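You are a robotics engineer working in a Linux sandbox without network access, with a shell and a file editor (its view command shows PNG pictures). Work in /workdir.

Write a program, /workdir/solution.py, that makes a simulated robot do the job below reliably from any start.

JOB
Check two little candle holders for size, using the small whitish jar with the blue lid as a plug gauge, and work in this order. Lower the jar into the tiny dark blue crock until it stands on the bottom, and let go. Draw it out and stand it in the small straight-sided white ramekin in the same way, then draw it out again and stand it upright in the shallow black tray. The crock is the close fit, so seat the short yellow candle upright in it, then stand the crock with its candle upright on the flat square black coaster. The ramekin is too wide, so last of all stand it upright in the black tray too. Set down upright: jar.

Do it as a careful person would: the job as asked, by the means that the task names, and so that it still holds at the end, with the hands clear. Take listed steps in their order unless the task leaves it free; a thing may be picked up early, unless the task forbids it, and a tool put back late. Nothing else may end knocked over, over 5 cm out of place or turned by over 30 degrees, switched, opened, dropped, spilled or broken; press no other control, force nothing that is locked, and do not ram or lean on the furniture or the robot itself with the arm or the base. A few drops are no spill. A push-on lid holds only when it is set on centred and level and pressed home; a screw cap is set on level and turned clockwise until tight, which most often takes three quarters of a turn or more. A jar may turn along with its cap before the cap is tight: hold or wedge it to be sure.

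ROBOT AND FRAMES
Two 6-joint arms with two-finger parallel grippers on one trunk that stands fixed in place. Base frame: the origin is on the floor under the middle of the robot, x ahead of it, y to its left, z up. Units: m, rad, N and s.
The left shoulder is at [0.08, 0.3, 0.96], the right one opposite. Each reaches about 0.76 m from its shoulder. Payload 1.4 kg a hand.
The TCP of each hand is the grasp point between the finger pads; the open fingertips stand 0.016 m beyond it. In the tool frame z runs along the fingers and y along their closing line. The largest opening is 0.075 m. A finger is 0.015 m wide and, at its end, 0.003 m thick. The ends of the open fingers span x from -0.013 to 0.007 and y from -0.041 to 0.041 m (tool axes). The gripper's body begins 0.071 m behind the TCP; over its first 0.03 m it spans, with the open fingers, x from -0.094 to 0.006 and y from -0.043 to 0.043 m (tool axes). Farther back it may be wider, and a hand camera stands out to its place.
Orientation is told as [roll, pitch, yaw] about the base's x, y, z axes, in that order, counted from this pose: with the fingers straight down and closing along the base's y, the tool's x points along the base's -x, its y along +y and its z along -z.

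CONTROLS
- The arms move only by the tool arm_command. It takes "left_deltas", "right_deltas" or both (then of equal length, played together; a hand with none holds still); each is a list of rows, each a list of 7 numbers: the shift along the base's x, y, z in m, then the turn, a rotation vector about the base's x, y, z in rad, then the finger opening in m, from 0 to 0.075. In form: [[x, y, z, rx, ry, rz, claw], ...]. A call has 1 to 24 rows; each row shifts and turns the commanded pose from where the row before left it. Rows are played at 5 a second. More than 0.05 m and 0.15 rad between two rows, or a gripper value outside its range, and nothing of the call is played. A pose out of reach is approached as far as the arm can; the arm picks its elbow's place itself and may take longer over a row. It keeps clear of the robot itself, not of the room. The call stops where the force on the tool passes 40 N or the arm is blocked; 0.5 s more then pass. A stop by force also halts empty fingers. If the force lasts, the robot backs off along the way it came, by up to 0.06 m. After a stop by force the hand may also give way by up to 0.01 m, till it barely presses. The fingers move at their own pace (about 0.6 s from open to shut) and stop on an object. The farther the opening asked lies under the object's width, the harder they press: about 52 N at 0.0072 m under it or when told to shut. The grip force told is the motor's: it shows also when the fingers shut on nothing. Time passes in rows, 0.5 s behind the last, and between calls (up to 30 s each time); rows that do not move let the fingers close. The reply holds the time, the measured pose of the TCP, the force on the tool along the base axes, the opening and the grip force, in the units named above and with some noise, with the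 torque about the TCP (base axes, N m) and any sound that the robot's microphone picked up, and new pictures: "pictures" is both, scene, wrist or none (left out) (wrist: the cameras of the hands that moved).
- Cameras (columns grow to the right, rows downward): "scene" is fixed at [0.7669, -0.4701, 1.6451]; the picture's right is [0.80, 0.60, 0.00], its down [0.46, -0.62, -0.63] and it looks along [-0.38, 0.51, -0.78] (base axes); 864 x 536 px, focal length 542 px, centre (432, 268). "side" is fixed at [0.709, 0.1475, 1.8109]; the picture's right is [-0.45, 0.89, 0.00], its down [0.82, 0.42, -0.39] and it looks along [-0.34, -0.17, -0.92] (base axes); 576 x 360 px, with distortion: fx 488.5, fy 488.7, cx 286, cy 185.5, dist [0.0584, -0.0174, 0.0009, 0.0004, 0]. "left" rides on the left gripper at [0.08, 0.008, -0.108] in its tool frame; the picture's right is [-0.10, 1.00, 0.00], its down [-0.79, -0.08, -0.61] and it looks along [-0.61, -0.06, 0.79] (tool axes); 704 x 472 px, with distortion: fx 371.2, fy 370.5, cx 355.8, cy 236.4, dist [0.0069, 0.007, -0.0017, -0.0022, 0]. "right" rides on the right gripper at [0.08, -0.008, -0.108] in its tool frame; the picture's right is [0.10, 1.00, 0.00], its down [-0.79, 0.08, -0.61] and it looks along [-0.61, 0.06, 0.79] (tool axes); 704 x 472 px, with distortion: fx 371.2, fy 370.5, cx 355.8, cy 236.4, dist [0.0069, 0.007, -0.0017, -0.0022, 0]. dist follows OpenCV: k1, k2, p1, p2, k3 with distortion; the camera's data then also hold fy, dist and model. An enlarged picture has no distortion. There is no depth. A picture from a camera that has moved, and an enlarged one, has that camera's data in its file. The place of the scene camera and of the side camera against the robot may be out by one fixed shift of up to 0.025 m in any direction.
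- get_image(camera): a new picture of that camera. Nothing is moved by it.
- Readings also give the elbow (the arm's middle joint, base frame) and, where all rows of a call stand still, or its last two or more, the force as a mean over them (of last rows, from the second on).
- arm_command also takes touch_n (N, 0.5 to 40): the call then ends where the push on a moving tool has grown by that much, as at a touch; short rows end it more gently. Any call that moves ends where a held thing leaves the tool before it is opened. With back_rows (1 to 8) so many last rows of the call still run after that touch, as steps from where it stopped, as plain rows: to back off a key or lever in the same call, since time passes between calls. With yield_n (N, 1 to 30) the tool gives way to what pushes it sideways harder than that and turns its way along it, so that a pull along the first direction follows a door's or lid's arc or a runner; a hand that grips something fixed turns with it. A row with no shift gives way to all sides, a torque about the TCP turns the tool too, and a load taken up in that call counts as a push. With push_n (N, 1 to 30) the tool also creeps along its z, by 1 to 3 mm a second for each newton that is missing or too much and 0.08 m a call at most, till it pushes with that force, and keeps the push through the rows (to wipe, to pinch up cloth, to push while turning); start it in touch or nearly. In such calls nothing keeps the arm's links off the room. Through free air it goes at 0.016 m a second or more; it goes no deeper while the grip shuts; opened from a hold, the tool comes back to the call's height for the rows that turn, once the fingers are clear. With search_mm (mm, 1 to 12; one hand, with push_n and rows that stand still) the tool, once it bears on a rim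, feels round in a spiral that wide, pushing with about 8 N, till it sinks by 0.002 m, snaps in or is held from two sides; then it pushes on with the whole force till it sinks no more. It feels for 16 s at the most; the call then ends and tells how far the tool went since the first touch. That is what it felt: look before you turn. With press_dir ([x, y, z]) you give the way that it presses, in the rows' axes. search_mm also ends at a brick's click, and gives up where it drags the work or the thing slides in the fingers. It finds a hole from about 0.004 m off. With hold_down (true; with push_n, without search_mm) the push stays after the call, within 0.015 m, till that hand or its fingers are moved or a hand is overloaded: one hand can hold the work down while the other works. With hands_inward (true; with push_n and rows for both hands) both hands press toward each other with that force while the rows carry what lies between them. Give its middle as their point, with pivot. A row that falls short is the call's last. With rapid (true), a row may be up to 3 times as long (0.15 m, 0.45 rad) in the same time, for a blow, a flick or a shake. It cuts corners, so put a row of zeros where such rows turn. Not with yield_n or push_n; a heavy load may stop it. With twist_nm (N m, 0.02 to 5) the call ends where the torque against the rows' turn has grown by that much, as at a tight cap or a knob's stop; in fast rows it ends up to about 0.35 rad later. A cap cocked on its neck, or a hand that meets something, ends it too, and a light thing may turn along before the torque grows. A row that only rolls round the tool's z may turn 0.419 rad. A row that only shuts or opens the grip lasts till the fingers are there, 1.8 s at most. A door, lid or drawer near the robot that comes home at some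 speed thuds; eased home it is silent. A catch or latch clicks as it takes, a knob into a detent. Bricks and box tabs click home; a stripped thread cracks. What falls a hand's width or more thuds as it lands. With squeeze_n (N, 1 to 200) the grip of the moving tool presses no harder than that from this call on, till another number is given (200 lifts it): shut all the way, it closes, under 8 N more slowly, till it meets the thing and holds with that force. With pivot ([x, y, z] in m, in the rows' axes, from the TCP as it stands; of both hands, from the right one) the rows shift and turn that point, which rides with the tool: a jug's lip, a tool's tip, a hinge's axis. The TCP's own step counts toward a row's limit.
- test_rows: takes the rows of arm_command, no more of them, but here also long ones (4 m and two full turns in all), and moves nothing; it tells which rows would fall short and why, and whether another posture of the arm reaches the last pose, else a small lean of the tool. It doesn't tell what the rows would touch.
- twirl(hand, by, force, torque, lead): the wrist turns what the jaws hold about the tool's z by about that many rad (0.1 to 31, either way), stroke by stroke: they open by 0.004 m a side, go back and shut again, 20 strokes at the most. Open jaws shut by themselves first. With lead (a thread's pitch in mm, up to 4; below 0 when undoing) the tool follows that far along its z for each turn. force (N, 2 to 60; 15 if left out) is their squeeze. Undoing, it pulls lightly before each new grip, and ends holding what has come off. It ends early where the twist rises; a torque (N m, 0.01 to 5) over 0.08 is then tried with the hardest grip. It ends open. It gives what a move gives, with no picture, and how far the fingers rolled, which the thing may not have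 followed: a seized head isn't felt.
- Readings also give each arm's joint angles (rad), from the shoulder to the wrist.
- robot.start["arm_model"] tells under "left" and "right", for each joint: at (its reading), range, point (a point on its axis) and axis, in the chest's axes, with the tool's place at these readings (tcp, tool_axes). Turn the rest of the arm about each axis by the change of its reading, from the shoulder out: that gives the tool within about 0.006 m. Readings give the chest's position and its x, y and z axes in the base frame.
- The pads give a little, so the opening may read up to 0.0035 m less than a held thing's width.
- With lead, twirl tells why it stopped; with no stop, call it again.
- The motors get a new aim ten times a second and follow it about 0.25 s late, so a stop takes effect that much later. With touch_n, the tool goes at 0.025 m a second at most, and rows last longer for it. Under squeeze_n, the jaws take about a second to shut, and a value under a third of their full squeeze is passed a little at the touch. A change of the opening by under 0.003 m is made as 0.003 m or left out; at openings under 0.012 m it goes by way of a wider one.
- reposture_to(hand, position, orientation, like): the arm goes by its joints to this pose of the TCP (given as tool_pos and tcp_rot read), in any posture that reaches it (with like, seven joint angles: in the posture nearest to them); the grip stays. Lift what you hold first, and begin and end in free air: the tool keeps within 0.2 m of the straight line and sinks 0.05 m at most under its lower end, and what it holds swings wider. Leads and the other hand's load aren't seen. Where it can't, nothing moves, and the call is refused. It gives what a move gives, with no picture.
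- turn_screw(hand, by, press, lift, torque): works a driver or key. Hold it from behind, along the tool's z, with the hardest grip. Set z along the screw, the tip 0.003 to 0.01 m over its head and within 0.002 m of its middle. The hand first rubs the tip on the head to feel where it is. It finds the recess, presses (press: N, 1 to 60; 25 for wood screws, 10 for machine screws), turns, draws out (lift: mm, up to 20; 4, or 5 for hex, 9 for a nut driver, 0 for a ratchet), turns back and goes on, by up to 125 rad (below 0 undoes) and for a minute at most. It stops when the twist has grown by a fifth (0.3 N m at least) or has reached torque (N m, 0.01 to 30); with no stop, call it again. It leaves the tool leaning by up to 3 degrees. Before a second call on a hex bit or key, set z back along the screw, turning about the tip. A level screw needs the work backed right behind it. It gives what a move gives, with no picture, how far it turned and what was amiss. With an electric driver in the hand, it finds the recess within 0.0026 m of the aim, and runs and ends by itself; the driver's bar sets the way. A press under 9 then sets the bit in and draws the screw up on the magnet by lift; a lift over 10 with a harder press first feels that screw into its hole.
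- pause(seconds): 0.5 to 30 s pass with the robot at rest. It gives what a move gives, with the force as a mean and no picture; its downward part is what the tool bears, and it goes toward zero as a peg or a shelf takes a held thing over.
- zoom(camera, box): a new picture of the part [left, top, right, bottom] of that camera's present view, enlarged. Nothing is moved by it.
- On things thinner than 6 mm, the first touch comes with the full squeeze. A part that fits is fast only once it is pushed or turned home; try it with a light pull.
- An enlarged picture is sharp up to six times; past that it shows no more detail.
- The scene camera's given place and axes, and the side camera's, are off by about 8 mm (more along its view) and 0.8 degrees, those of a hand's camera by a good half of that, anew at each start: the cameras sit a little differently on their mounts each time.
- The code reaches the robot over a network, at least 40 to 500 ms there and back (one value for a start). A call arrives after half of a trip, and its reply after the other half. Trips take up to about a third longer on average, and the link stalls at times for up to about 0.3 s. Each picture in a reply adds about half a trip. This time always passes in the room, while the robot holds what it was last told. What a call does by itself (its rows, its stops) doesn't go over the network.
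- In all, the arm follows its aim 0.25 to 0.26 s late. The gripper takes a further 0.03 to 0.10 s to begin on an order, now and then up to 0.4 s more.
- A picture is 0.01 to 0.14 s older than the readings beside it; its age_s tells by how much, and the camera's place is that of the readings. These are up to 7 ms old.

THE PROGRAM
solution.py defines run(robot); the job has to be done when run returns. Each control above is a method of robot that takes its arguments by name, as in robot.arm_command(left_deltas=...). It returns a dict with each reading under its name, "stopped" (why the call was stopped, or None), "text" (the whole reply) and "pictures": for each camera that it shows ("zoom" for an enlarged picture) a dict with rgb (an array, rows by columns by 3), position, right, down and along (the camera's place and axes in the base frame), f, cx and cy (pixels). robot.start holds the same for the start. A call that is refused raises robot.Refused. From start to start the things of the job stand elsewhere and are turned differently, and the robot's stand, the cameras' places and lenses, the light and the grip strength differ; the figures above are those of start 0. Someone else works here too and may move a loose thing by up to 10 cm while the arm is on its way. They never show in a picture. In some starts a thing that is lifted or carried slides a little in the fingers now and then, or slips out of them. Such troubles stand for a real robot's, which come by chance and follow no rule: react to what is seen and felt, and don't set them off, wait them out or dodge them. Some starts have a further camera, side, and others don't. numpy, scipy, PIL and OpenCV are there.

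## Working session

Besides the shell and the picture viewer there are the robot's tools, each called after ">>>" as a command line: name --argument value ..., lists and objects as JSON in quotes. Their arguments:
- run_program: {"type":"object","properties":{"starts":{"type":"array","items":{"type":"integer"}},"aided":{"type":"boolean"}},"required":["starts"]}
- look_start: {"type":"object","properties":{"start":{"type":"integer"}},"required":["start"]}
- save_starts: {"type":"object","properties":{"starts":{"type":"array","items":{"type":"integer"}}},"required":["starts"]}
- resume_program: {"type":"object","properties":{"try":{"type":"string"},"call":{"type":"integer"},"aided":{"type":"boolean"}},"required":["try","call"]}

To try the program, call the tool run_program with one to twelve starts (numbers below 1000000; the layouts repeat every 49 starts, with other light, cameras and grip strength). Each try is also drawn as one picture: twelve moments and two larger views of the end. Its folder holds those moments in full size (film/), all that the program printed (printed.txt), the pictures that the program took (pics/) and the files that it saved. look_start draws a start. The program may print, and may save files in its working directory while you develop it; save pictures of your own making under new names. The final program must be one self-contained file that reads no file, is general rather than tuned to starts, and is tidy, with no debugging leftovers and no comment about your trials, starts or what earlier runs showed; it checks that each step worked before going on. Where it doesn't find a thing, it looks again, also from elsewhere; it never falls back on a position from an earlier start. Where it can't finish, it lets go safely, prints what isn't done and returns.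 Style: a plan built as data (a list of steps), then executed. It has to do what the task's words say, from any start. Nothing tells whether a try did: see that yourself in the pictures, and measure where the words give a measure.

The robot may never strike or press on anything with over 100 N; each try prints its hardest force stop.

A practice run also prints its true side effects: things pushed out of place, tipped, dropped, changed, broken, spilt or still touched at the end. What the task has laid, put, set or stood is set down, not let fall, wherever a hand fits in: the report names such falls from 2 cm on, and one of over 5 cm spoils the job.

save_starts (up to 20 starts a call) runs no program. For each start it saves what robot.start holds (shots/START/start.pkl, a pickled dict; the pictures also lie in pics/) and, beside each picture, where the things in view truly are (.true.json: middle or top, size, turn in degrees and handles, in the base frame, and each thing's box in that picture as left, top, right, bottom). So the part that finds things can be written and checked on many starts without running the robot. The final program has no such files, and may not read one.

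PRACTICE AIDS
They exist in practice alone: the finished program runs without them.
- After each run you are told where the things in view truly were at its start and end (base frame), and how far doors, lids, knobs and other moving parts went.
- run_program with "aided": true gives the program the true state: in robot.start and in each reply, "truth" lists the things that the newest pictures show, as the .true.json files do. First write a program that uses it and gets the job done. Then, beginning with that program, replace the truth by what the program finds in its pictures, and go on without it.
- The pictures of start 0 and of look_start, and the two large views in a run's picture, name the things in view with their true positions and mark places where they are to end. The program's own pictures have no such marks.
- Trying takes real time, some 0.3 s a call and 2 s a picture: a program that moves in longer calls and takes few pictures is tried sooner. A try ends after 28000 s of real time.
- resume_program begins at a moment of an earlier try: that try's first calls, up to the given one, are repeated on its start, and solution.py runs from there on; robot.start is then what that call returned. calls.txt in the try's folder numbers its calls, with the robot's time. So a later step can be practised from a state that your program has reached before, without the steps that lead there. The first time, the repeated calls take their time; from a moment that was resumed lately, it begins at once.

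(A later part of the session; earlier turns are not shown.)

```bash
cd /workdir && cat src/2_vision.py
```

```text
# ---------------------------------------------------------------- pictures

DIRECTIONS = 12
UNKNOWN = 0.25
Match = namedtuple('Match', 'quality shown edges tint')


class View:
    """A picture with its camera. Points and poses are given in the camera's frame."""

    def __init__(self, picture, enlarged=False):
        self.enlarged = enlarged
        u, _, v = np.linalg.svd(np.c_[picture['right'], picture['down'], picture['along']])
        self.pose = frame(picture['position'], u @ v)
        self.focal = np.array([picture['f'], picture.get('fy', picture['f'])])
        self.centre = np.array([picture['cx'], picture['cy']]) - 0.5
        self.dist = picture.get('dist', np.zeros(5))
        self.size = np.array(picture['rgb'].shape[1::-1])
        smooth = cv2.GaussianBlur(picture['rgb'].astype(np.float32) / 255, (0, 0), 0.8)
        self.lab = cv2.cvtColor(smooth, cv2.COLOR_RGB2Lab)
        self.bright = np.percentile(self.lab[::4, ::4, 0], 85)
        self.contrast = np.float32([1, 1.5, 1.5]) * np.float32(np.clip(80 / self.bright, 1, 2))
        self.blocked = np.zeros(self.size[::-1], np.uint8)
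        self.stacks = {}

    def pixels(self, points):
        xy = np.clip(points[..., :2] / np.maximum(points[..., 2:], 1e-4), -3, 3)
        k1, k2, p1, p2, _ = self.dist
        x, y = xy[..., 0], xy[..., 1]
        r2 = np.minimum(x * x + y * y, 2)
        gain = 1 + k1 * r2 + k2 * r2 * r2
        bent = np.stack([x * gain + 2 * p1 * x * y + p2 * (r2 + 2 * x * x),
                         y * gain + 2 * p2 * x * y + p1 * (r2 + 2 * y * y)], -1)
        return bent * self.focal + self.centre

    def usable(self, pixels):
        inside = ((pixels > 2) & (pixels < self.size - 3)).all(-1)
        at = np.clip(np.round(pixels).astype(int), 0, self.size - 1)
        return inside & (self.blocked[at[..., 1], at[..., 0]] == 0)

    def colours(self, pixels):
        if not pixels.size:
            return np.zeros(pixels.shape[:-1] + (3,))
        flat = pixels.reshape(len(pixels), -1, 2).astype(np.float32)
        found = cv2.remap(self.lab, flat, None, cv2.INTER_LINEAR, borderMode=cv2.BORDER_REPLICATE)
        return found.reshape(pixels.shape[:-1] + (3,))

    def likeness(self, lab):
        """How much each colour looks blue, yellow, white, dark, grey and like wood, from 0 to 1."""
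        light = lab[..., 0] / self.bright
        red, warm = lab[..., 1] / (lab[..., 0] + 16), lab[..., 2] / (lab[..., 0] + 16)
        return np.array([ramp(warm, 0.02, -0.1),
                         ramp(warm - 1.2 * red, 0.26, 0.38),
                         ramp(warm, 0.24, 0.15) * ramp(warm, -0.15, -0.05) * ramp(light, 0.35, 0.55),
                         ramp(light, 0.85, 0.6) * ramp(np.abs(warm), 0.22, 0.12),
                         ramp(np.abs(warm), 0.2, 0.12),
                         ramp(light, 0.4, 0.6) * ramp(warm, 0.06, 0.14)])

    def stack(self, shrink):
        """Maps at a reduced size: the edges in each direction, then the colours."""
        if shrink not in self.stacks:
            small = cv2.resize(self.lab, None, fx=1 / shrink, fy=1 / shrink, interpolation=cv2.INTER_AREA)
            gx, gy = (cv2.Sobel(small * self.contrast, -1, dx, 1 - dx) / 8 for dx in (1, 0))
            xx, xy, yy = (gx * gx).sum(2), (gx * gy).sum(2), (gy * gy).sum(2)
            angles = (np.arange(DIRECTIONS, dtype=np.float32) * np.pi / DIRECTIONS)[:, None, None]
            c, s = np.cos(angles), np.sin(angles)
            energy = np.sqrt(np.maximum(xx * c * c + 2 * xy * c * s + yy * s * s, 0))
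            lead = np.maximum(energy - 2 * np.roll(energy, DIRECTIONS // 2, 0), 0)
            edges = [(e + cv2.dilate(e, np.ones((3, 3), np.uint8))) / 2 for e in lead / (lead + 3)]
            blocked = cv2.resize(self.blocked, small.shape[1::-1], interpolation=cv2.INTER_NEAREST) > 0
            maps = np.where(blocked, UNKNOWN, np.concatenate([edges, self.likeness(small)])).astype(np.float32)
            self.stacks[shrink] = np.pad(maps, ((0, 0), (1, 1), (1, 1)), constant_values=UNKNOWN)
        return self.stacks[shrink]

    def lookup(self, pixels, layers, shrink):
        maps = self.stack(shrink)
        at = np.clip(np.round((pixels + 0.5) / shrink + 0.5).astype(int), 0, np.array(maps.shape[:0:-1]) - 1)
        return maps[layers, at[..., 1], at[..., 0]]

    def nearest_edge(self, pixels, along, reach):
        """The normal at each pixel, the offset along it to the likeliest edge within reach, and a trust in it."""
        across = along[:, ::-1] * [1, -1]
        steps = np.arange(-np.ceil(reach) - 2, np.ceil(reach) + 2.1, 0.5)
        lines = (pixels[:, None, None] + across[:, None, None] * steps[:, None, None]
                 + along[:, None, None] * np.arange(-2, 3)[:, None])
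        profile = self.colours(lines).mean(2) * self.contrast
        slope = np.linalg.norm(profile[:, 2:] - profile[:, :-2], axis=2)
        left, mid, right, steps = slope[:, :-2], slope[:, 1:-1], slope[:, 2:], steps[2:-2]
        peak = (mid >= left) & (mid > right) & self.usable(lines[:, 2:-2, 2])
        merit = np.where(peak, np.sqrt(mid) * np.exp(-0.5 * (steps / (0.7 * reach)) ** 2), 0)
        rows, best = np.arange(len(pixels)), merit.argmax(1)
        a, b, c = left[rows, best], mid[rows, best], right[rows, best]
        offset = steps[best] + 0.25 * np.clip((c - a) / np.maximum(2 * b - a - c, 1e-6), -1, 1)
        return across, offset, np.where(merit[rows, best] > 0, ramp(b, 0, 5) ** 2, 0)


def uncovered(points, items, skip):
    """Which points (in the camera's frame) none of the (shape, pose) items hides, but for the one skipped."""
    free = points[:, 2] > 0.02
    for k, (shape, pose) in enumerate(items):
        if k != skip and free.any():
            back = inverse(pose)
            free[free] = ~shape.hides(apply(back, points[free]), back[:3, 3])
    return free


def outline(view, items, k, count=260):
    """The edge points of item k that no item hides: in its own frame, as pixels, and their direction there."""
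    shape, pose = items[k]
    points, way = shape.edges(inverse(pose)[:3, 3], count)
    free = uncovered(apply(pose, points), items, k)
    pixels = view.pixels(apply(pose, points[free]))
    return points[free], pixels, unit(view.pixels(apply(pose, points[free] + way[free] * 1e-4)) - pixels)


def pattern(view, items, wanted, count=120):
    """What to look for in the maps of a view to find the wanted items: points, map layers and weights."""
    points, layers, weights = [], [], []
    for k in wanted:
        shape, pose = items[k]
        edge, _, along = outline(view, items, k, count)
        spots, paint = shape.spots(inverse(pose)[:3, 3], count // 3)
        free = uncovered(apply(pose, spots), items, k)
        normal = np.round(np.arctan2(-along[:, 0], along[:, 1]) / np.pi * DIRECTIONS).astype(int) % DIRECTIONS
        points += [apply(pose, edge), apply(pose, spots[free])]
        layers += [normal, DIRECTIONS + paint[free]]
        weights += [np.full(len(edge), 0.65 / max(len(edge), 1)), np.full(free.sum(), 0.35 / max(free.sum(), 1))]
    return np.concatenate(points), np.concatenate(layers), np.concatenate(weights) / len(wanted)


def peaks(score, count, spacing=7):
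    rows, cols = np.nonzero(score >= cv2.dilate(score, np.ones((spacing, spacing), np.uint8)))
    return [(score[rows[k], cols[k]], rows[k], cols[k]) for k in np.argsort(-score[rows, cols])[:count]]


def slide(view, items, wanted, angle, stretches, count):
    """The shifts of the wanted items, across the view and along it, that lay them best on the picture."""
    shrink = 2 if angle < 0.12 else 3
    points, layers, weights = pattern(view, items, wanted)
    shape, pose = items[wanted[0]]
    middle = apply(pose, shape.middle)
    steps = np.arange(-int(angle * view.focal[0] / shrink), int(angle * view.focal[0] / shrink) + 1) * shrink
    shifts = np.stack(np.meshgrid(steps, steps), -1)
    found = []
    for stretch in stretches:
        pixels = view.pixels(points + middle * stretch)
        score = np.array([view.lookup(pixels + row[:, None], layers, shrink) @ weights for row in shifts], np.float32)
        for merit, row, col in peaks(score, count):
            across = np.r_[shifts[row, col] / view.focal, 0] * middle[2] * (1 + stretch)
            found.append((merit, middle * stretch + across))
    return [shift for _, shift in sorted(found, key=lambda entry: -entry[0])[:count]]


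def sweep(view, camera, group, poses, box, count):
    """Where in a box of the table a group of items, turned as one of the poses, looks likeliest."""
    back, size = inverse(camera), group[0][0].radius
    step = np.clip(size / 15, 0.0025, 0.0075)
    centres = [np.array([x, y, 0]) for x in np.arange(box[0] + 0.06, box[1] + 0.06, 0.12)
               for y in np.arange(box[2] + 0.06, box[3] + 0.06, 0.12)]
    side = np.arange(-0.06, 0.06, step)
    tile = np.stack([*np.meshgrid(side, side), np.zeros((len(side),) * 2)], -1)
    found = []
    for centre in centres:
        middle = apply(back, centre + UP * TABLE)
        if (np.abs(view.pixels(middle) / view.size - 0.5) > 0.6).any():
            continue
        shrink = max(1, int(round(view.focal[0] * step / middle[2] / 1.3)))
        moves = tile @ back[:3, :3].T
        for k, pose in enumerate(poses):
            items = [(shape, back @ shifted(pose, centre) @ seat) for shape, seat in group]
            points, layers, weights = pattern(view, items, range(len(items)), 75)
            tint = layers >= DIRECTIONS

            def merits(moves, part):
                return view.lookup(view.pixels(moves[..., None, :] + points[part]), layers[part], shrink) @ weights[part]

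            if k == 0 and merits(2 * moves, tint).max() < 0.15 * weights[tint].sum():
                break
            score = merits(moves, tint)
            likely = score > 0.45 * weights[tint].sum()
            score[likely] += merits(moves[likely], ~tint)
            found += [(merit, shifted(pose, centre + tile[row, col]))
                      for merit, row, col in peaks(score.astype(np.float32), 2)]
    chosen = []
    for _, pose in sorted(found, key=lambda entry: -entry[0]):
        rivals = [other for other in chosen if np.linalg.norm((pose - other)[:2, 3]) < 0.4 * size + 0.01 * lean(pose)]
        if len(chosen) < count and len(rivals) < 4 and all(pose[:3, 2] @ other[:3, 2] < 0.85 for other in rivals):
            chosen.append(pose)
    return chosen


def settle(misses, x, sigma, trust, reach):
    """One robust least-squares step on parameters x with priors of width sigma round zero."""
    miss = misses(x)
    slopes = np.array([(misses(x + d) - miss) * 1e3 for d in np.diag(sigma * 1e-3)]).T
    step, scale = np.zeros(len(x)), max(0.25 * reach, 0.5)
    for width in (2, 1.4, 1, 1):
        weight = trust / (1 + ((miss + slopes @ step) / (width * scale)) ** 2) ** 2 / (1 + 2 * scale) ** 2
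        normal = slopes.T @ (slopes * weight[:, None]) + np.eye(len(x))
        step = -np.linalg.solve(normal, slopes.T @ (weight * miss) + x / sigma)
    return x + step * sigma, np.linalg.inv(normal)


def fit(view, scene, wanted, sigma, reaches, start=None):
    """The parameters x that lay the wanted ones of the items `scene(x)` on the edges in the picture.

    Their covariance, in units of sigma, comes second.
    """
    sigma = np.asarray(sigma, float)
    x, doubt = np.zeros(len(sigma)) if start is None else np.array(start, float), np.eye(len(sigma))
    for reach in reaches:
        items = scene(x)
        lines = [outline(view, items, k) for k in wanted]
        pixels, along = (np.concatenate([line[part] for line in lines]) for part in (1, 2))
        seen = view.usable(pixels)
        if seen.sum() < 5:
            break
        across, offset, trust = view.nearest_edge(pixels[seen], along[seen], reach)

        def misses(x):
            items = scene(x)
            points = np.concatenate([apply(items[k][1], line[0]) for k, line in zip(wanted, lines)])
            return np.einsum('ij,ij->i', view.pixels(points[seen]) - pixels[seen], across) - offset

        x, doubt = settle(misses, x, sigma, trust, reach)
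    return x, doubt


def share_shown(view, items, k):
    shape, pose = items[k]
    return view.usable(outline(view, items, k, 80)[1]).sum() / max(len(shape.edges(inverse(pose)[:3, 3], 80)[0]), 1)


def match(view, items, k):
    """How well item k agrees with the picture in edges and colour, and what share of its edges can be seen."""
    shape, pose = items[k]
    _, pixels, along = outline(view, items, k)
    seen = view.usable(pixels)
    if seen.sum() < 10:
        return Match(0, 0, 0, 0)
    _, offset, trust = view.nearest_edge(pixels[seen], along[seen], 3)
    spots, paint = shape.spots(inverse(pose)[:3, 3], 120)
    spots = apply(pose, spots)
    free = uncovered(spots, items, k) & view.usable(view.pixels(spots))
    tint = 1
    if free.sum() > 5:
        likeness = view.likeness(view.colours(view.pixels(spots[free])))[paint[free], np.arange(free.sum())]
        around = paint[free] == WOOD
        tint = np.prod([ramp(likeness[part].mean(), 0.05, full) for part, full in ((~around, 0.5), (around, 0.75))
                        if part.any()])
    edges = np.mean(np.sqrt(trust) * ramp(np.abs(offset), 1.8, 0.8))
    return Match(edges * tint, share_shown(view, items, k), edges, tint)


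def seek(view, scene, wanted, sigma, start):
    """Like `fit`, but searches all of the picture that sigma allows for the wanted items."""
    def middle(x):
        shape, pose = scene(x)[wanted[0]]
        return apply(pose, shape.middle)

    here = middle(start)
    slopes = np.array([(middle(start + d) - here) * 1e3 for d in np.diag(sigma * 1e-3)]).T
    along = np.linalg.norm(unit(here) @ slopes) / np.linalg.norm(here)
    across = np.linalg.norm(np.cross(unit(here), slopes.T)) / np.linalg.norm(here)
    stretches = np.arange(-int(50 * along), int(50 * along) + 1) * 0.05
    shifts = [np.zeros(3)] + slide(view, scene(start), wanted, np.clip(2.5 * across, 0.04, 0.35), stretches, 3)
    reaches = (24, 18, 14, 11, 8, 5, 3, 2) if len(wanted) > 2 else (8, 5, 3, 2)
    tries = [fit(view, scene, wanted, sigma, reaches, start + sigma * (np.linalg.pinv(slopes) @ shift))[0]
             for shift in shifts]

    def merit(x):
        agreements = [match(view, scene(x), k) for k in wanted]
        return sum(one.quality * min(1, 0.5 + 2 * one.shown) for one in agreements) - 0.004 * np.sum((x / sigma) ** 2)

    return max(tries, key=merit)
```

```bash
cd /workdir && cat src/4_bench.py
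```

```text
# ---------------------------------------------------------------- the map of the things

AREA = (0.05, 0.89, -0.6, 0.72)
HOLDERS = ['crock', 'ramekin', 'coaster', 'tray']
SNUG = HOLDERS[:2]
SURE = {'ramekin': 0.7, 'crock': 0.58, 'candle': 0.74, 'jar': 0.66, 'tray': 0.58, 'coaster': 0.76}
SURE_ENLARGED, SURE_TOGETHER = 0.6, 0.5
SLIDES = mm([0, 12, 24, 36])
LEANS = np.radians([65, 40, 115])
YAWS = {'tray': np.arange(20) * np.pi / 20, 'coaster': np.arange(6) * np.pi / 12}
WICK = mm(np.mgrid[-3:3.1:0.4, -3:3.1:0.4, 50:53.1:1.5].reshape(3, -1).T)


def alike(place, other):
    return np.linalg.norm((place - other)[:3, 3]) < 0.02 and place[:3, 2] @ other[:3, 2] > 0.9


class Bench:
    """Where the things are that are not in a hand.

    A thing in `refuted` has gone astray and may have toppled; its entry lists where it was sought in vain.
    """

    def __init__(self, robot, hands):
        self.robot, self.hands, self.places, self.refuted, self.leniency = robot, hands, {}, {}, 0
        self.first_view = self.last_view = View(robot.start['pictures']['scene'])
        self.camera = self.first_view.pose

    def holder(self, name, place):
        """What the thing is in or on if it is at this place; None for the table."""
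        for other in HOLDERS[HOLDERS.index(name) + 1 if name in HOLDERS else 0:]:
            if other in self.places:
                shape, there = SHAPES[other], self.places[other]
                middle = apply(inverse(there) @ place, SHAPES[name].middle)
                if shape.inset(middle) > 0 and (upright(there) or 0 < middle[2] < shape.height):
                    return other

    def level(self, holder):
        return self.places[holder][2, 3] + SHAPES[holder].floor if holder else TABLE

    def rested(self, name, place):
        """The place brought down onto what is under it, and straightened if it is nearly upright."""
        if upright(place):
            place = frame(place[:3, 3]) @ spin(np.arctan2(place[1, 0], place[0, 0]))
        return shifted(place, UP * (self.level(self.holder(name, place)) - SHAPES[name].lowest(place)))

    def depth(self, name, place):
        """How far the thing has to rise from this place to be clear of what it stands in."""
        holder = self.holder(name, place)
        return SHAPES[holder].height - SHAPES[holder].floor if holder else 0

    def group(self, name):
        """The thing and what goes along in it, each with the pose in the thing's frame at which it comes to rest."""
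        group = {name: np.eye(4)}
        for other, place in self.places.items():
            if name in SNUG and self.holder(other, place) == name:
                seat = frame(axes=(inverse(self.places[name]) @ place)[:3, :3])
                group[other] = shifted(seat, UP * (SHAPES[name].floor - SHAPES[other].lowest(seat)))
        return group

    def carrier(self, name):
        """The thing itself, or the holder that it stands snugly in."""
        holder = self.holder(name, self.places[name]) if name else None
        return holder if holder in SNUG else name

    def tucked_away(self, name):
        """Whether the thing is in a toppled holder, where it may have slid and may not show."""
        return name in self.places and self.carrier(name) != name and not upright(self.places[self.carrier(name)])

    def gaps(self, name, points):
        """How near the points come to each thing that does not go along with the named one."""
        return {other: SHAPES[other].distance(apply(inverse(there), points)).min()
                for other, there in self.places.items() if other not in self.group(name)}

    def possible(self, name, place):
        """Whether the thing can be at this place, given where the others are."""
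        shape, holder = SHAPES[name], self.holder(name, place)
        if holder in SNUG:
            fits = shape.radius < SHAPES[holder].rim - 0.005 and upright(self.places[holder]) and abs(place[2, 2]) > 0.9
        else:
            fits = not holder or name not in YAWS
        gaps = self.gaps(name, apply(place, 0.4 * shape.middle + 0.6 * shape.grid.reshape(-1, 3)))
        return fits and (name in HOLDERS or all(gap > 0 for other, gap in gaps.items() if other != holder))

    def novelty(self, name, place):
        """From 0 to 1, how far this place looks otherwise than at first; it has to if the thing has toppled there."""
        axis = np.outer(np.linspace(0.2, 1.8, 9), SHAPES[name].middle)
        pixels = self.first_view.pixels(apply(inverse(self.camera) @ place, axis))
        change = (self.last_view.colours(pixels) - self.first_view.colours(pixels)) * self.first_view.contrast
        return ramp(ramp(np.linalg.norm(change, axis=1), 4, 10).mean(), 0.1, 0.4)

    def misgiving(self, name, place):
        """What speaks against a sighting: it was refuted before, is far from the last one, or leans on nothing."""
        way = np.linalg.norm((place - self.places.get(name, place))[:2, 3])
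        room = min(self.gaps(name, apply(place, SHAPES[name].grid.reshape(-1, 3))).values(), default=1)
        return (0.1 * sum(alike(place, other) for other in self.refuted.get(name, ())) + 0.15 * ramp(way, 0.2, 0.35)
                + 0.3 * ramp(abs(np.sin(2 * lean(place))), 0.3, 0.5) * ramp(room, 0.006, 0.012))

    def unsteady(self, name):
        return name in self.refuted and name not in YAWS

    def missed(self, name):
        """Notes that the thing is not where the map has it, and returns the setback."""
        if name in self.places:
            self.refuted.setdefault(name, []).append(self.places[name])
        return Setback(f'the {name} is not where it should be')

    def put(self, group, place):
        self.places.update({name: place @ seat for name, seat in group.items()})

    def scene_view(self, about=None):
        """A new picture from the scene camera, with the arms and their loads masked; enlarged if about a point."""
        back, whole = inverse(self.camera), self.first_view
        if about is None:
            view = self.last_view = View(self.robot.get_image(camera='scene')['pictures']['scene'])
        else:
            middle = apply(back, about)
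            half = whole.size / 2 / np.clip(middle[2] / whole.focal[0] / 0.0005, 2, 6)
            centre = np.clip(whole.pixels(middle), half, whole.size - half)
            box = np.r_[centre - half, centre + half].astype(int).tolist()
            view = View(self.robot.zoom(camera='scene', box=box)['pictures']['zoom'], enlarged=True)
        for hand in self.hands:
            loads = [apply(hand.pose @ seat, SHAPES[name].middle) for name, seat in hand.load.items()]
            for point in apply(back, [*hand.limbs(hand.pose), *loads]):
                centre = tuple(np.round(view.pixels(point)).astype(int).tolist())
                cv2.circle(view.blocked, centre, int(0.045 * view.focal[0] / max(point[2], 0.1)), 1, -1)
        return view

    def examine(self, view, camera, group, place):
        """How well a group of things shows near a place, and where it fits the picture best."""
        name, back = next(iter(group)), inverse(camera)
        shape, snug = SHAPES[name], self.holder(name, place) in SNUG
        others = {n: p for n, p in self.places.items() if n not in group}

        def scene(x):
            return ([(SHAPES[n], back @ twisted(place, x, shape.middle) @ seat) for n, seat in group.items()]
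                    + [(SHAPES[n], back @ p) for n, p in others.items()])

        def judge(tipping, reaches):
            x, _ = fit(view, scene, range(len(group)), [0.02, 0.02, 1e-4 if snug else 0.015, tipping, tipping, 0.2], reaches)
            agreements, found = [match(view, scene(x), k) for k in range(len(group))], twisted(place, x, shape.middle)
            quality = agreements[0].edges * max(one.tint for one in agreements) * min(1, agreements[0].shown + 0.45)
            ray = apply(found, shape.middle) - camera[:3, 3]
            found = shifted(found, ray * (shape.lowest(place) - shape.lowest(found)) / ray[2])
            return quality * self.possible(name, found) * (upright(found) or self.novelty(name, found)), found

        wide, narrow = (12, 9, 6, 4, 3, 2, 2), (5, 4, 3, 2, 2)
        ways = [(1e-4, wide if view.enlarged or shape.core.any() else narrow)] + [(1e-4, narrow)] * view.enlarged
        if self.unsteady(name) and not snug:
            ways.append((0.2, ways[0][1]))
        return max((judge(*way) for way in ways), key=lambda entry: entry[0])

    def sightings(self, view, camera, name, box):
        """The likeliest places for the thing in a box of the table, each with its quality; the best comes first."""
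        group, shape, on_table = self.group(name), SHAPES[name], frame(UP * TABLE)
        items = [(SHAPES[n], seat) for n, seat in group.items()]
        guesses = sweep(view, camera, items, on_table @ spin(YAWS.get(name, np.zeros(1))), box, 5)
        guesses += [self.places[holder] for holder in SNUG if holder in self.places and name not in HOLDERS]
        if self.unsteady(name):
            box = self.around(self.places[name], 0.24) if box is AREA else box
            guesses += [self.places[name], *sweep(view, camera, items, on_table @ shape.toppled(24), box, 10)]
            if view.enlarged:
                poses = on_table @ np.concatenate([shape.toppled(16, tilt) for tilt in LEANS])
                guesses += sweep(view, camera, items, poses, box, 6)
            if name == 'jar':
                guesses += sweep(view, camera, items, on_table @ shape.toppled(1, np.pi), box, 3)
        found = [self.examine(view, camera, group, self.rested(name, guess)) for guess in guesses]
        return sorted([(quality - self.misgiving(name, place), place) for quality, place in found], key=lambda entry: -entry[0])

    def hunt(self, name, leads):
        """The best sighting of a thing that may have toppled, in enlarged parts of the scene camera's view."""
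        best, searched = (0, None), []
        for lead in leads:
            middle = apply(lead, SHAPES[name].middle)
            if best[0] < 0.8 and len(searched) < 4 and all(np.abs(middle - other).max() > 0.08 for other in searched):
                view = self.scene_view(about=middle)
                quality, place = self.sightings(view, self.camera, name, self.around(lead, 0.12))[0]
                if quality > best[0]:
                    best = quality, self.wick_up(view, place) if name == 'candle' else place
                searched.append(middle)
        return best

    def find(self, view, camera, name, box, least):
        """Searches a box of the table for the thing, and puts it on the map if it shows well enough."""
        found = self.sightings(view, camera, name, box)
        quality, place = found[0] if found else (0, None)
        if self.unsteady(name):
            leads = [place for quality, place in found if quality > 0.3]
            closer = self.hunt(name, leads[:1] + [self.places[name]] + leads[1:] if camera is self.camera else leads[:1])
            enough = SURE_ENLARGED + (least - SURE[name]) / 2
            if closer[0] > enough or camera is self.camera:
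                (quality, place), least = closer, enough
        if quality >= least:
            self.put(self.group(name), self.rested(name, place))
        return quality >= least

    def wick_up(self, view, place):
        """The candle's place, turned end for end if the picture shows that its wick is at the other end."""
        ends = [place, place @ twisted(np.eye(4), [0, 0, 0, np.pi, 0, 0], SHAPES['candle'].middle)]
        for near, far in ends, ends[::-1]:
            if unit(apply(inverse(near), self.camera[:3, 3]))[2] > 0.33:
                colours = view.colours(view.pixels(apply(inverse(self.camera) @ near, WICK))) * view.contrast
                return near if np.linalg.norm(colours - np.median(colours, 0), axis=1).max() > 12 else far
        return place

    @staticmethod
    def around(place, reach):
        return np.repeat(place[:2, 3], 2) + [-reach, reach - 0.001] * 2

    def watch(self, view, camera, names, anywhere=False):
        """Brings the places of the things up to date; returns those that the picture does not show.

        A thing is sought near its place on the map, unless it has none, or is astray and `anywhere` is set.
        """
        unseen = []
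        for name in names:
            if self.tucked_away(name):
                if anywhere:
                    self.find(view, camera, name, AREA, 1)
                continue
            box, least = AREA, SURE[name] - self.leniency
            if name in self.places and not (anywhere and name in self.refuted):
                group, place = self.group(name), self.places[name]
                quality, found = self.examine(view, camera, group, place)
                if quality >= (SURE_TOGETHER if len(self.group(self.carrier(name))) > 1 else SURE[name]):
                    if np.linalg.norm(twist_between(place, found) * [1, 1, 0, 0, 0, SHAPES[name].core[0]]) > 0.009:
                        self.put(group, self.rested(name, found))
                    continue
                box, least = self.around(place, 0.12), max(SURE[name], quality + 0.15)
            if not self.find(view, camera, name, box, least):
                unseen.append(name)
        return unseen

    def level_camera(self, view):
        """Corrects the scene camera's height and slant from the sizes and shapes of the things on the table."""
        names = list(self.places)

        def places(x):
            return [twisted(self.places[n], [a, b, 0, 0, 0, c]) for n, (a, b, c) in zip(names, x[6:].reshape(-1, 3))]

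        def scene(x):
            back = inverse(twisted(self.camera, x[:6]))
            return [(SHAPES[n], back @ place) for n, place in zip(names, places(x))]

        x, _ = fit(view, scene, range(len(names)), [0.011] * 3 + [0.008] * 3 + [0.2] * 3 * len(names), (5, 4, 3, 2, 2))
        self.camera, self.places = twisted(self.camera, x[:6]), dict(zip(names, places(x)))

    def look(self, hand, name, loose=False, close=False):
        """Takes a picture with the hand, and corrects the hand's pose, its load and the map by it.

        The named thing has to show in it, unless it is too `close` for that. If `loose`, it is not taken
        to stand level on anything.
        """
        view, pose, spread = hand.view(), hand.pose, hand.spread()
        back = inverse(pose @ hand.mount)
        near = [n for n, place in self.places.items() if n == name or self.within_view(view, n, back @ place)]
        root = self.carrier(name)
        seats, names, held = hand.load, list(hand.load) + near, len(hand.load)
        sigma = np.concatenate([np.ones(6), [0.004, 0.001, 0.004, 0.015, 0.06, 0.015, 0.2]]
                               + [[0.004, 0.004, 0.006, 0.08, 0.08, 0.2] if (loose and n == name) or self.unsteady(n) else
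                                  [0.003, 0.003, 0.0003, 0.001, 0.001, 0.02 if n in YAWS else 0.2] for n in near])

        def load(x):
            slip = twisted(np.eye(4), x[6:12])
            return {n: slip @ seat @ spin(x[12]) for n, seat in seats.items()}

        def places(x):
            return {n: twisted(self.places[n], t, SHAPES[n].middle) for n, t in zip(near, x[13:].reshape(-1, 6))}

        def scene(x):
            back = inverse(twisted(pose, spread @ x[:6]) @ hand.mount)
            return ([(SHAPES[n], inverse(hand.mount) @ seat) for n, seat in load(x).items()]
                    + [(SHAPES[n], back @ place) for n, place in places(x).items()])

        x = np.zeros(len(sigma))
        target = [names.index(n) for n in self.group(root) if n in names and not self.tucked_away(n)]
        if held:
            tries = []
            for slide in SLIDES:
                start = np.r_[x[:6], -slide * pose[2, :3], x[9:]]
                tries.append(seek(view, scene, range(held), sigma * (1 + slide / 0.02), start))
                if match(view, scene(tries[-1]), 0).edges > 0.8:
                    break
            seats = load(max(tries, key=lambda x: sum(match(view, scene(x), 0)[::2])))
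        if near and not hand.looks:
            x = seek(view, scene, sorted(range(len(names)), key=lambda k: -share_shown(view, scene(x), k)), sigma, x)
        elif target and close and share_shown(view, scene(x), target[0]) < 0.25:
            name = None
        elif target:
            x = seek(view, scene, target, sigma, x)
        x, _ = fit(view, scene, range(len(names)), sigma, (8, 5, 3), x)
        agreeing = [k for k in range(len(names)) if k < held or k in target or match(view, scene(x), k).quality > 0.4]
        x, doubt = fit(view, scene, agreeing, sigma, (3, 2, 2), x) if agreeing else (x, np.eye(len(x)))
        if not hand.looks and len(agreeing) < 2:
            raise Setback(f'the {hand.side} hand cannot take its bearings')
        for n in filter(None, (hand.held, name)):
            if match(view, scene(x), names.index(n)).edges < 0.57 - self.leniency:
                raise self.missed(n)
        hand.learn(x[:6], doubt[:6, :6])
        hand.load = load(x)
        self.places.update(places(x))

    @staticmethod
    def within_view(view, name, pose):
        middle = apply(pose, SHAPES[name].middle)
        margin = view.focal[0] * SHAPES[name].radius / max(middle[2], 0.05)
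        return middle[2] > 0.03 and (np.abs(view.pixels(middle) - view.size / 2) < view.size / 2 + margin).all()
```

```bash
cd /workdir && cat src/5_planner.py
```

```text
# ---------------------------------------------------------------- choosing grips and ways

PINCH = 0.007
FINGERTIP = 0.011
GRIP_HEIGHTS = {'jar': [0.05, 0.063], 'candle': [0.047], 'crock': [0.044, 0.052], 'ramekin': [0.024, 0.03]}
TILTS = np.radians(np.arange(20, 70, 5))
STRETCHED_TILTS = np.radians(np.arange(55, 75, 2.5))
ALL_TILTS = np.radians(np.arange(-140, 150, 10))
HEADINGS = np.radians(np.arange(-180, 180, 10))
FINGER_POINTS = mm([(6, 0, 16), (6, 3, 16), (-8, 3, 16), (6, 5, 3), (-14, 5, 3), (6, 8, -12), (-28, 8, -12),
                    (6, 15, -30), (6, 0, -30), (-60, 12, -30), (6, 25, -52), (6, 0, -52), (-94, 12, -50)])
BODY_POINTS = mm([(6, y, z) for y in (-60, -40, -20, 0, 20, 40, 60) for z in (-65, -98)]
                 + [(-94, y, z) for y in (-45, -15, 15, 45) for z in (-65, -98)]
                 + [(x, 0, -135) for x in (-80, 5, 25, 45, 65)]
                 + [(-80, 0, -170), (-10, 0, -170), (-10, 0, -210), (-44, 40, -170), (-44, -40, -170)])
CAMERA_POINTS = mm([(x, y, z) for x in (-13, 13) for y in (-13, 13) for z in (2, -26)] + [(0, -13, -12)])
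IN_SIGHT, NEAR_BY = (0.06, 0.045), (0.025, 0.015)
UNWORKABLE = 50
DETOUR = 5
Grip = namedtuple('Grip', 'hand seat awkwardness')
Move = namedtuple('Move', 'effort grip name holder spot attitude', defaults=[np.eye(4)])


def seat_for(tilt, height, pinch=PINCH):
    """The pose, in the tool's frame, of a thing that is pinched at this height by fingers tilted from its axis."""
    return inverse(frame(UP * height, turn([0, -tilt, 0]) @ DOWN) @ frame(-UP * pinch))


def stance(place, heading, seat):
    """The tool's pose at which a thing in this seat is at this place, with the hand turned round it to the heading."""
    grip, way = inverse(seat), bearing(place)
    footing = frame(place[:3, 3]) @ spin(way) @ frame(axes=turn([0, lean(place), 0]))
    return footing @ spin(heading + (way if inverted(place) else -way) - np.arctan2(-grip[0, 1], grip[1, 1])) @ grip


def headings(place):
    return HEADINGS if upright(place) or inverted(place) else HEADINGS + bearing(place)


def stood_off(tools, back, up):
    """The poses raised, and drawn back against the way that the fingers point."""
    ahead = tools[..., :3, 2] * [1, 1, 0]
    return shifted(tools, up * UP - back * ahead / np.maximum(np.linalg.norm(ahead, axis=-1, keepdims=True), 0.34))


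def strain(room, plenty):
    """The cost of having so little room; it is prohibitive where there is none."""
    return 6 * ramp(room, plenty, 0) ** 2 + (room < 0.002) * (UNWORKABLE - 1000 * room)


def cheapest(moves):
    return min(moves, key=lambda move: move.effort, default=Move(np.inf, None, None, None, None))


def workable(grips, *costs):
    """The grips for which one of the costs is bearable, with those costs."""
    useful = np.flatnonzero(np.min(costs, 0) < UNWORKABLE)
    return [grips[k] for k in useful], *(cost[useful] for cost in costs)


class Planner:
    def __init__(self, bench, hands):
        self.bench, self.hands = bench, hands
        self.table_spots, self.whim, self.random = None, 0, np.random.default_rng(0)

    def clearance(self, tools, points, apart_from, floor=TABLE):
        """How near the points, given in the tool's frame, come to the table, the arms' feet or the things."""
        points = apply(tools, points).astype(np.float32)
        gaps = points[..., 2] - floor
        for hand in self.hands:
            gaps = np.minimum(gaps, np.linalg.norm((points - hand.base)[..., :2], axis=-1) - 0.06)
        for name, place in self.bench.places.items():
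            if name not in apart_from:
                gaps = np.minimum(gaps, SHAPES[name].distance(apply(inverse(place), points)))
        return gaps.min(-1)

    @staticmethod
    def body(hand):
        return np.r_[BODY_POINTS, apply(hand.mount, CAMERA_POINTS)]

    def efforts(self, hand, name, place, seat, depth, moved=()):
        """For each heading, the cost of taking the thing from this place, or of setting it down there."""
        group, holder = list(self.bench.group(name)) + list(moved), self.bench.holder(name, place)
        tools = stance(place, headings(place), seat)
        tools = np.array([stood_off(tools, *off) for off in ((0, 0), (0, depth + 0.014), NEAR_BY, (0.06, depth + 0.03))])
        joints = hand.posture(hand.as_read(tools, 1))
        cost = strain(joints.spare.min(0), 0.03)
        cost += (joints.angles[0, :, 4] - np.pi / 2) ** 2 + 0.3 * joints.angles[0, :, 5] ** 2
        near = cost < max(2 * UNWORKABLE, cost.min() + 1)
        fingers = self.clearance(tools[:, near], np.concatenate(both_fingers(FINGER_POINTS, OPEN)),
                                 group + [holder] * (holder in SNUG))
        body = self.clearance(tools[:, near], self.body(hand), group)
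        cost[near] += strain(fingers.min(0), 0.012) + strain(body.min(0), 0.025)
        cost[~near] += 2 * UNWORKABLE
        return cost

    def heading(self, hand, name, place, seat, former=None):
        """The best heading for taking or leaving the thing there; it keeps close to the former one, if any."""
        cost = self.efforts(hand, name, place, seat, self.bench.depth(name, place))
        if former is None:
            cost += self.whim * self.random.uniform(size=len(cost))
        else:
            cost += 400 * (1 - np.cos(headings(place) - former))
        if cost.min() >= UNWORKABLE:
            raise Setback(f'the {hand.side} hand has no room to work with the {name} there')
        return headings(place)[cost.argmin()]

    def grips(self, name, holders=()):
        """The ways to hold the thing above the rims of the holders, its present one first.

        After setbacks, `whim` varies which is preferred.
        """
        rim = max([SHAPES[holder].height - SHAPES[holder].floor for holder in holders if holder in SNUG], default=0)
        heights = [height for height in GRIP_HEIGHTS[name] if height - FINGERTIP > rim] or GRIP_HEIGHTS[name][-1:]
        seats = [(seat_for(tilt, height), ((tilt - 0.5) / 0.45) ** 2 + 1.5 * ramp(tilt, 1, 1.15) + 1.5 * rank)
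                 for tilt in TILTS for rank, height in enumerate(heights)]
        if name in SNUG:
            seats += [(seat_for(tilt, heights[-1] + 0.003, PINCH + 0.004), 8) for tilt in STRETCHED_TILTS]
        if name in self.bench.places and not upright(self.bench.places[name]):
            seats = [(seat_for(tilt, 0.65 * SHAPES[name].height), 1) for tilt in ALL_TILTS]
        present = [Grip(hand, hand.load[name], 0) for hand in self.hands if hand.held == name]
        return present + [Grip(hand, seat, awkwardness + self.whim * self.random.uniform())
                          for hand in self.hands for seat, awkwardness in seats]

    def costs(self, name, place, grips, depth=None, moved=()):
        depth = self.bench.depth(name, place) if depth is None else depth
        return np.array([self.efforts(hand, name, place, seat, depth, moved).min() + awkwardness / 2
                         for hand, seat, awkwardness in grips])

    def goal(self, holder, spot):
        """The place at a spot on the floor of a holder, or of the table."""
        position = apply(self.bench.places[holder], spot) if holder else spot
        return frame([*position[:2], self.bench.level(holder)])

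    def room_at(self, name, holder, spot):
        """How far the thing would stand from all the others."""
        centre = self.goal(holder, spot)[:3, 3] + UP * 0.004
        apart = [holder, *self.bench.group(name), *(YAWS if holder in SNUG else ())]
        gaps = [SHAPES[other].off_axis(apply(inverse(there), centre)) - SHAPES[other].rim
                for other, there in self.bench.places.items() if other not in apart]
        return min(gaps, default=1) - SHAPES[name].radius

    def find_table_spots(self, view):
        """Notes the spots, among the things and just short of them, where the picture shows only the table or them.

        Short of the things the table may end, so there the picture has to be as light as it is between them.
        """
        places, back = self.bench.places, inverse(self.bench.camera)
        items = [(SHAPES[name], back @ place) for name, place in places.items()]
        grid = np.mgrid[AREA[0]:AREA[1]:0.025, AREA[2]:AREA[3]:0.025, TABLE:1].reshape(3, -1).T
        patch = np.mgrid[-0.045:0.046:0.01, -0.045:0.046:0.01, 0:1].reshape(3, -1).T

        def insets(short):
            hull = cv2.convexHull(np.float32([place[:2, 3] - [x, 0] for place in places.values() for x in (0, short)]))
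            return np.array([cv2.pointPolygonTest(hull, tuple(spot[:2]), True) for spot in grid])

        def colours(points):
            points = apply(back, points)
            return view.colours(view.pixels(points[uncovered(points, items, None)]))

        usual, near = np.median(colours(grid[insets(0) > -0.02])[:, 0]), insets(0.1) > 0
        self.table_spots = []
        for spot, inset in zip(grid[near], insets(0)[near]):
            lab = colours(patch + spot)
            likeness, light = view.likeness(lab), lab[:, 0] / usual
            bare = (ramp(likeness[BLUE], 0.3, 0) * ramp(light, 0.45, 0.6) if inset > 0.01
                    else likeness[WOOD] * ramp(light, 0.68, 0.82))
            if len(lab) > 10 and bare.mean() > 0.88:
                self.table_spots.append(spot)

    def spots(self, name, holder):
        """The spots where the thing may be stood on the holder, or on the table among the other things."""
        if holder == 'tray':
            spots = [np.array([x, y, 0]) for x in (-0.065, -0.045, 0, 0.045, 0.065) for y in (-0.012, 0, 0.012)]
            spots = [spot for spot in spots if SHAPES[holder].inset(spot) > SHAPES[name].radius + 0.012]
        else:
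            spots = [np.zeros(3)] if holder else self.table_spots
        return [spot for spot in spots if self.room_at(name, holder, spot) > (0.004 if holder else 0.025)]

    def giving(self, name, holder, spot, grips):
        """For each grip, the cost of setting the thing down at a spot."""
        cost = self.costs(name, self.goal(holder, spot), grips) + strain(self.room_at(name, holder, spot), 0.025)
        if not holder and name in self.bench.places:
            cost += 3 * np.linalg.norm(self.bench.places[name][:3, 3] - spot)
        return cost

    def crowding(self, step, spot):
        """The cost of setting down the thing that comes later, with this step's thing standing at the spot."""
        if not step.leave_room_for:
            return 0
        later, before = step.leave_room_for, dict(self.bench.places)
        self.bench.places[step.thing] = self.goal(step.onto, spot)
        grips = [Grip(hand, seat_for(0.75, GRIP_HEIGHTS[later][0]), 0) for hand in self.hands]
        cost = min([self.giving(later, step.onto, other, grips).min() for other in self.spots(later, step.onto)], default=10)
        self.bench.places = before
        return min(cost, 10)

    def next_move(self, step):
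        """The best move toward the end of a step; if none is workable, one that takes a neighbour out of the way."""
        move = cheapest(self.moves(step, self.spots(step.thing, step.onto)))
        if move.effort > UNWORKABLE and step.thing in self.bench.places and all(hand.looks for hand in self.hands):
            return next((move for move in self.clearings(step) if move.effort < UNWORKABLE), move)
        return move

    def moves(self, step, spots):
        """The move straight to one of the spots and, if that is hard, those that first bring a thing within reach."""
        name, holder, places = step.thing, step.onto, self.bench.places
        if not spots:
            return
        held = name not in places
        grips = self.grips(name, [holder] if held else [holder, self.bench.holder(name, places[name])])
        take = np.r_[0, np.full(len(grips) - 1, np.inf)] if held else self.costs(name, places[name], grips)
        give = np.array([self.giving(name, holder, spot, grips) + self.crowding(step, spot) for spot in spots])
        at, grip = np.unravel_index((take + give).argmin(), give.shape)
        effort = take[grip] + give[at, grip]
        yield Move(effort, grips[grip], name, holder, spots[at])
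        if holder and effort > DETOUR + 3:
            yield from self.handovers(name, grips, take, give.min(0))
        if holder in SNUG and effort > DETOUR + 3 and not held:
            yield from self.fetchings(name, holder, grips, take)
        if not holder and effort > 3 * DETOUR and self.bench.unsteady(name):
            yield from self.turnings(name, grips, take, give.min(0))

    def handovers(self, name, grips, take, give):
        """Moves that stand the thing on the table, from where it can go on in another grip or hand."""
        grips, take, give = workable(grips, take, give)
        for spot in self.spots(name, None) if grips else ():
            there = self.giving(name, None, spot, grips)
            effort = DETOUR + (take + there).min() + (there + give).min()
            yield Move(effort, grips[(take + there).argmin()], name, None, spot)

    def fetchings(self, name, holder, grips, take):
        """Moves that stand the holder where the thing is easier to put in."""
        shape, holds = SHAPES[holder], self.grips(holder)
        holds, fetch = workable(holds, self.costs(holder, self.bench.places[holder], holds))
        grips, take = workable(grips, take)
        for spot in self.spots(holder, None) if grips and holds else ():
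            bring = fetch + self.giving(holder, None, spot, holds)
            floor = shifted(self.goal(None, spot), UP * shape.floor)
            after = take + self.costs(name, floor, grips, shape.height - shape.floor, [holder])
            yield Move(DETOUR + bring.min() + after.min(), holds[bring.argmin()], holder, None, spot)

    def turnings(self, name, grips, take, give):
        """Moves that lay a toppled thing down elsewhere, turned so that it can then be stood up."""
        grips, take, give = workable(grips, take, give)
        spots = self.spots(name, None)
        for spot in spots[::len(spots) // 16 + 1] if grips else ():
            for attitude in SHAPES[name].toppled(12):
                there = self.costs(name, self.goal(None, spot) @ attitude, grips)
                effort = 2 * DETOUR + (take + there).min() + (there + give).min()
                yield Move(effort, grips[(take + there).argmin()], name, None, spot, attitude)

    def clearings(self, step):
        """Moves that take a thing near those of the step farther away; the nearest one comes first."""
        bench, involved = self.bench, [self.bench.carrier(name) for name in step[:2] if name]
        centres = np.array([apply(bench.places[name], SHAPES[name].middle) for name in involved])

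        def distance(point):
            return np.linalg.norm((centres - point)[:, :2], axis=1).min()

        loose = {name: distance(place[:3, 3]) for name, place in bench.places.items()
                 if name in GRIP_HEIGHTS and name not in involved and not bench.holder(name, place)}
        for name in sorted(loose, key=loose.get):
            if loose[name] < 0.13:
                spots = [spot for spot in self.spots(name, None) if distance(spot) > 0.14]
                yield cheapest(self.moves(Step(name, None), spots))

    def hull(self, hand):
        """Points on the hand and its load, in the tool's frame."""
        rings = [apply(seat, SHAPES[name].grid[1:-1:2, ::3].reshape(-1, 3)) for name, seat in hand.load.items()]
        return np.concatenate([self.body(hand), *both_fingers(FINGER_POINTS, hand.opening), *rings])

    def exposure(self, hand, tools):
        """The cost of having the load high up, or away from where the table is known to be, in case it falls."""
        if not hand.load:
            return 0
        feet = (tools @ hand.load[hand.held])[..., :3, 3]
        known = np.array([*self.table_spots, *(place[:3, 3] for place in self.bench.places.values())])
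        astray = np.linalg.norm(feet[..., None, :2] - known[:, :2], axis=-1).min(-1)
        return 8 * (feet[..., 2] - TABLE) + 4 * ramp(astray, 0.025, 0.06)

    def outlook(self, hand, tool, holder):
        """The shift from a pose just above a holder to one where the hand's camera sees it past the load."""
        aside = tool[:3, 1]
        shifts = np.array([back * unit(np.cross(UP, aside)) + side * aside + up * UP for up in (0.012, 0.03)
                           for back in (0.03, 0.06, 0.09, 0.12) for side in (0, -0.03, 0.03, -0.06, 0.06)])
        tools = shifted(tool, np.multiply.outer([1, 0.75, 0.5], shifts))
        cost = (strain(self.clearance(tools, self.hull(hand), [holder]).min(0), 0.02)
                + strain(hand.posture(hand.as_read(tools, 1)).spare.min(0), 0.02)
                + self.exposure(hand, tools[0]) + 10 * np.linalg.norm(shifts, axis=1))
        for k, back in enumerate(inverse(tools[0] @ hand.mount) if holder else ()):
            items = ([(SHAPES[name], back @ self.bench.places[name]) for name in [holder, *self.bench.places.keys() - {holder}]]
                     + [(SHAPES[name], inverse(hand.mount) @ seat) for name, seat in hand.load.items()])
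            cost[k] += 8 * ramp(share_shown(hand.last_view, items, 0), 0.7, 0.1) ** 2
        return shifts[cost.argmin()]

    def route(self, hand, end):
        """Poses from where the hand is to the end that keep it and its load clear of everything."""
        start, t = hand.pose, np.linspace(0, 1, 21)[1:]
        straight = twisted(start, np.outer(t, twist_between(start, end)))
        straight = min((twisted(straight, np.outer(t, [0, 0, 0, 0, 0, extra])) for extra in (0, 2 * np.pi, -2 * np.pi)),
                       key=lambda tools: np.abs(hand.posture(tools).angles[:, 5]).max())
        if hand.posture(hand.as_read(straight, 1)).spare.min() < 0:
            straight = hand.by_joints(start, end, t)
        bumps = np.array([np.interp(t, [0, 0.2, 0.5, 0.8, 1], np.eye(5)[k]) for k in (1, 2, 3)]).T
        points, margin = self.hull(hand), 0.03 if hand.looks else 0.06

        def ways(offsets):
            twists = np.zeros((len(offsets), len(t), 6))
            twists[..., [0, 1, 2, 5]] = bumps @ offsets
            return twisted(straight, twists)

        def cost(tools):
            steps = np.diff(tools[..., :3, 3], axis=1, prepend=np.tile(start[:3, 3], (len(tools), 1, 1)))
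            lengths = np.linalg.norm(steps, axis=-1)
            risk = (strain(self.clearance(tools, points, (), TABLE + 0.012 * (not hand.load)), margin)
                    + strain(hand.posture(hand.as_read(tools, 1)).spare, 0.02) + self.exposure(hand, tools))
            return (risk * (0.01 + lengths)).sum(1) + 0.3 * lengths.sum(1) + 2 * (lengths ** 2).sum(1)

        best, spread = np.zeros((3, 4)), np.array([0.04, 0.04, 0.04, 0.15])
        pull = np.r_[unit((hand.base - start[:3, 3] / 2 - end[:3, 3] / 2) * [1, 1, 0]), 0]
        tries = np.array([np.tile(pull * back + [0, 0, up, 0], (3, 1))
                          for back in np.arange(-0.04, 0.2, 0.04) for up in np.arange(-0.02, 0.15, 0.02)])
        for shrink in np.geomspace(1, 0.1, 9):
            best = tries[cost(ways(tries)).argmin()]
            tries = np.r_[best[None], best + self.random.normal(size=(50, 3, 4)) * spread * shrink]
        tools = ways(best[None])[0]
        if self.clearance(tools[1:-1], points, ()).min() < 0:
            raise Setback(f'the {hand.side} hand finds no clear way')
        return tools
```

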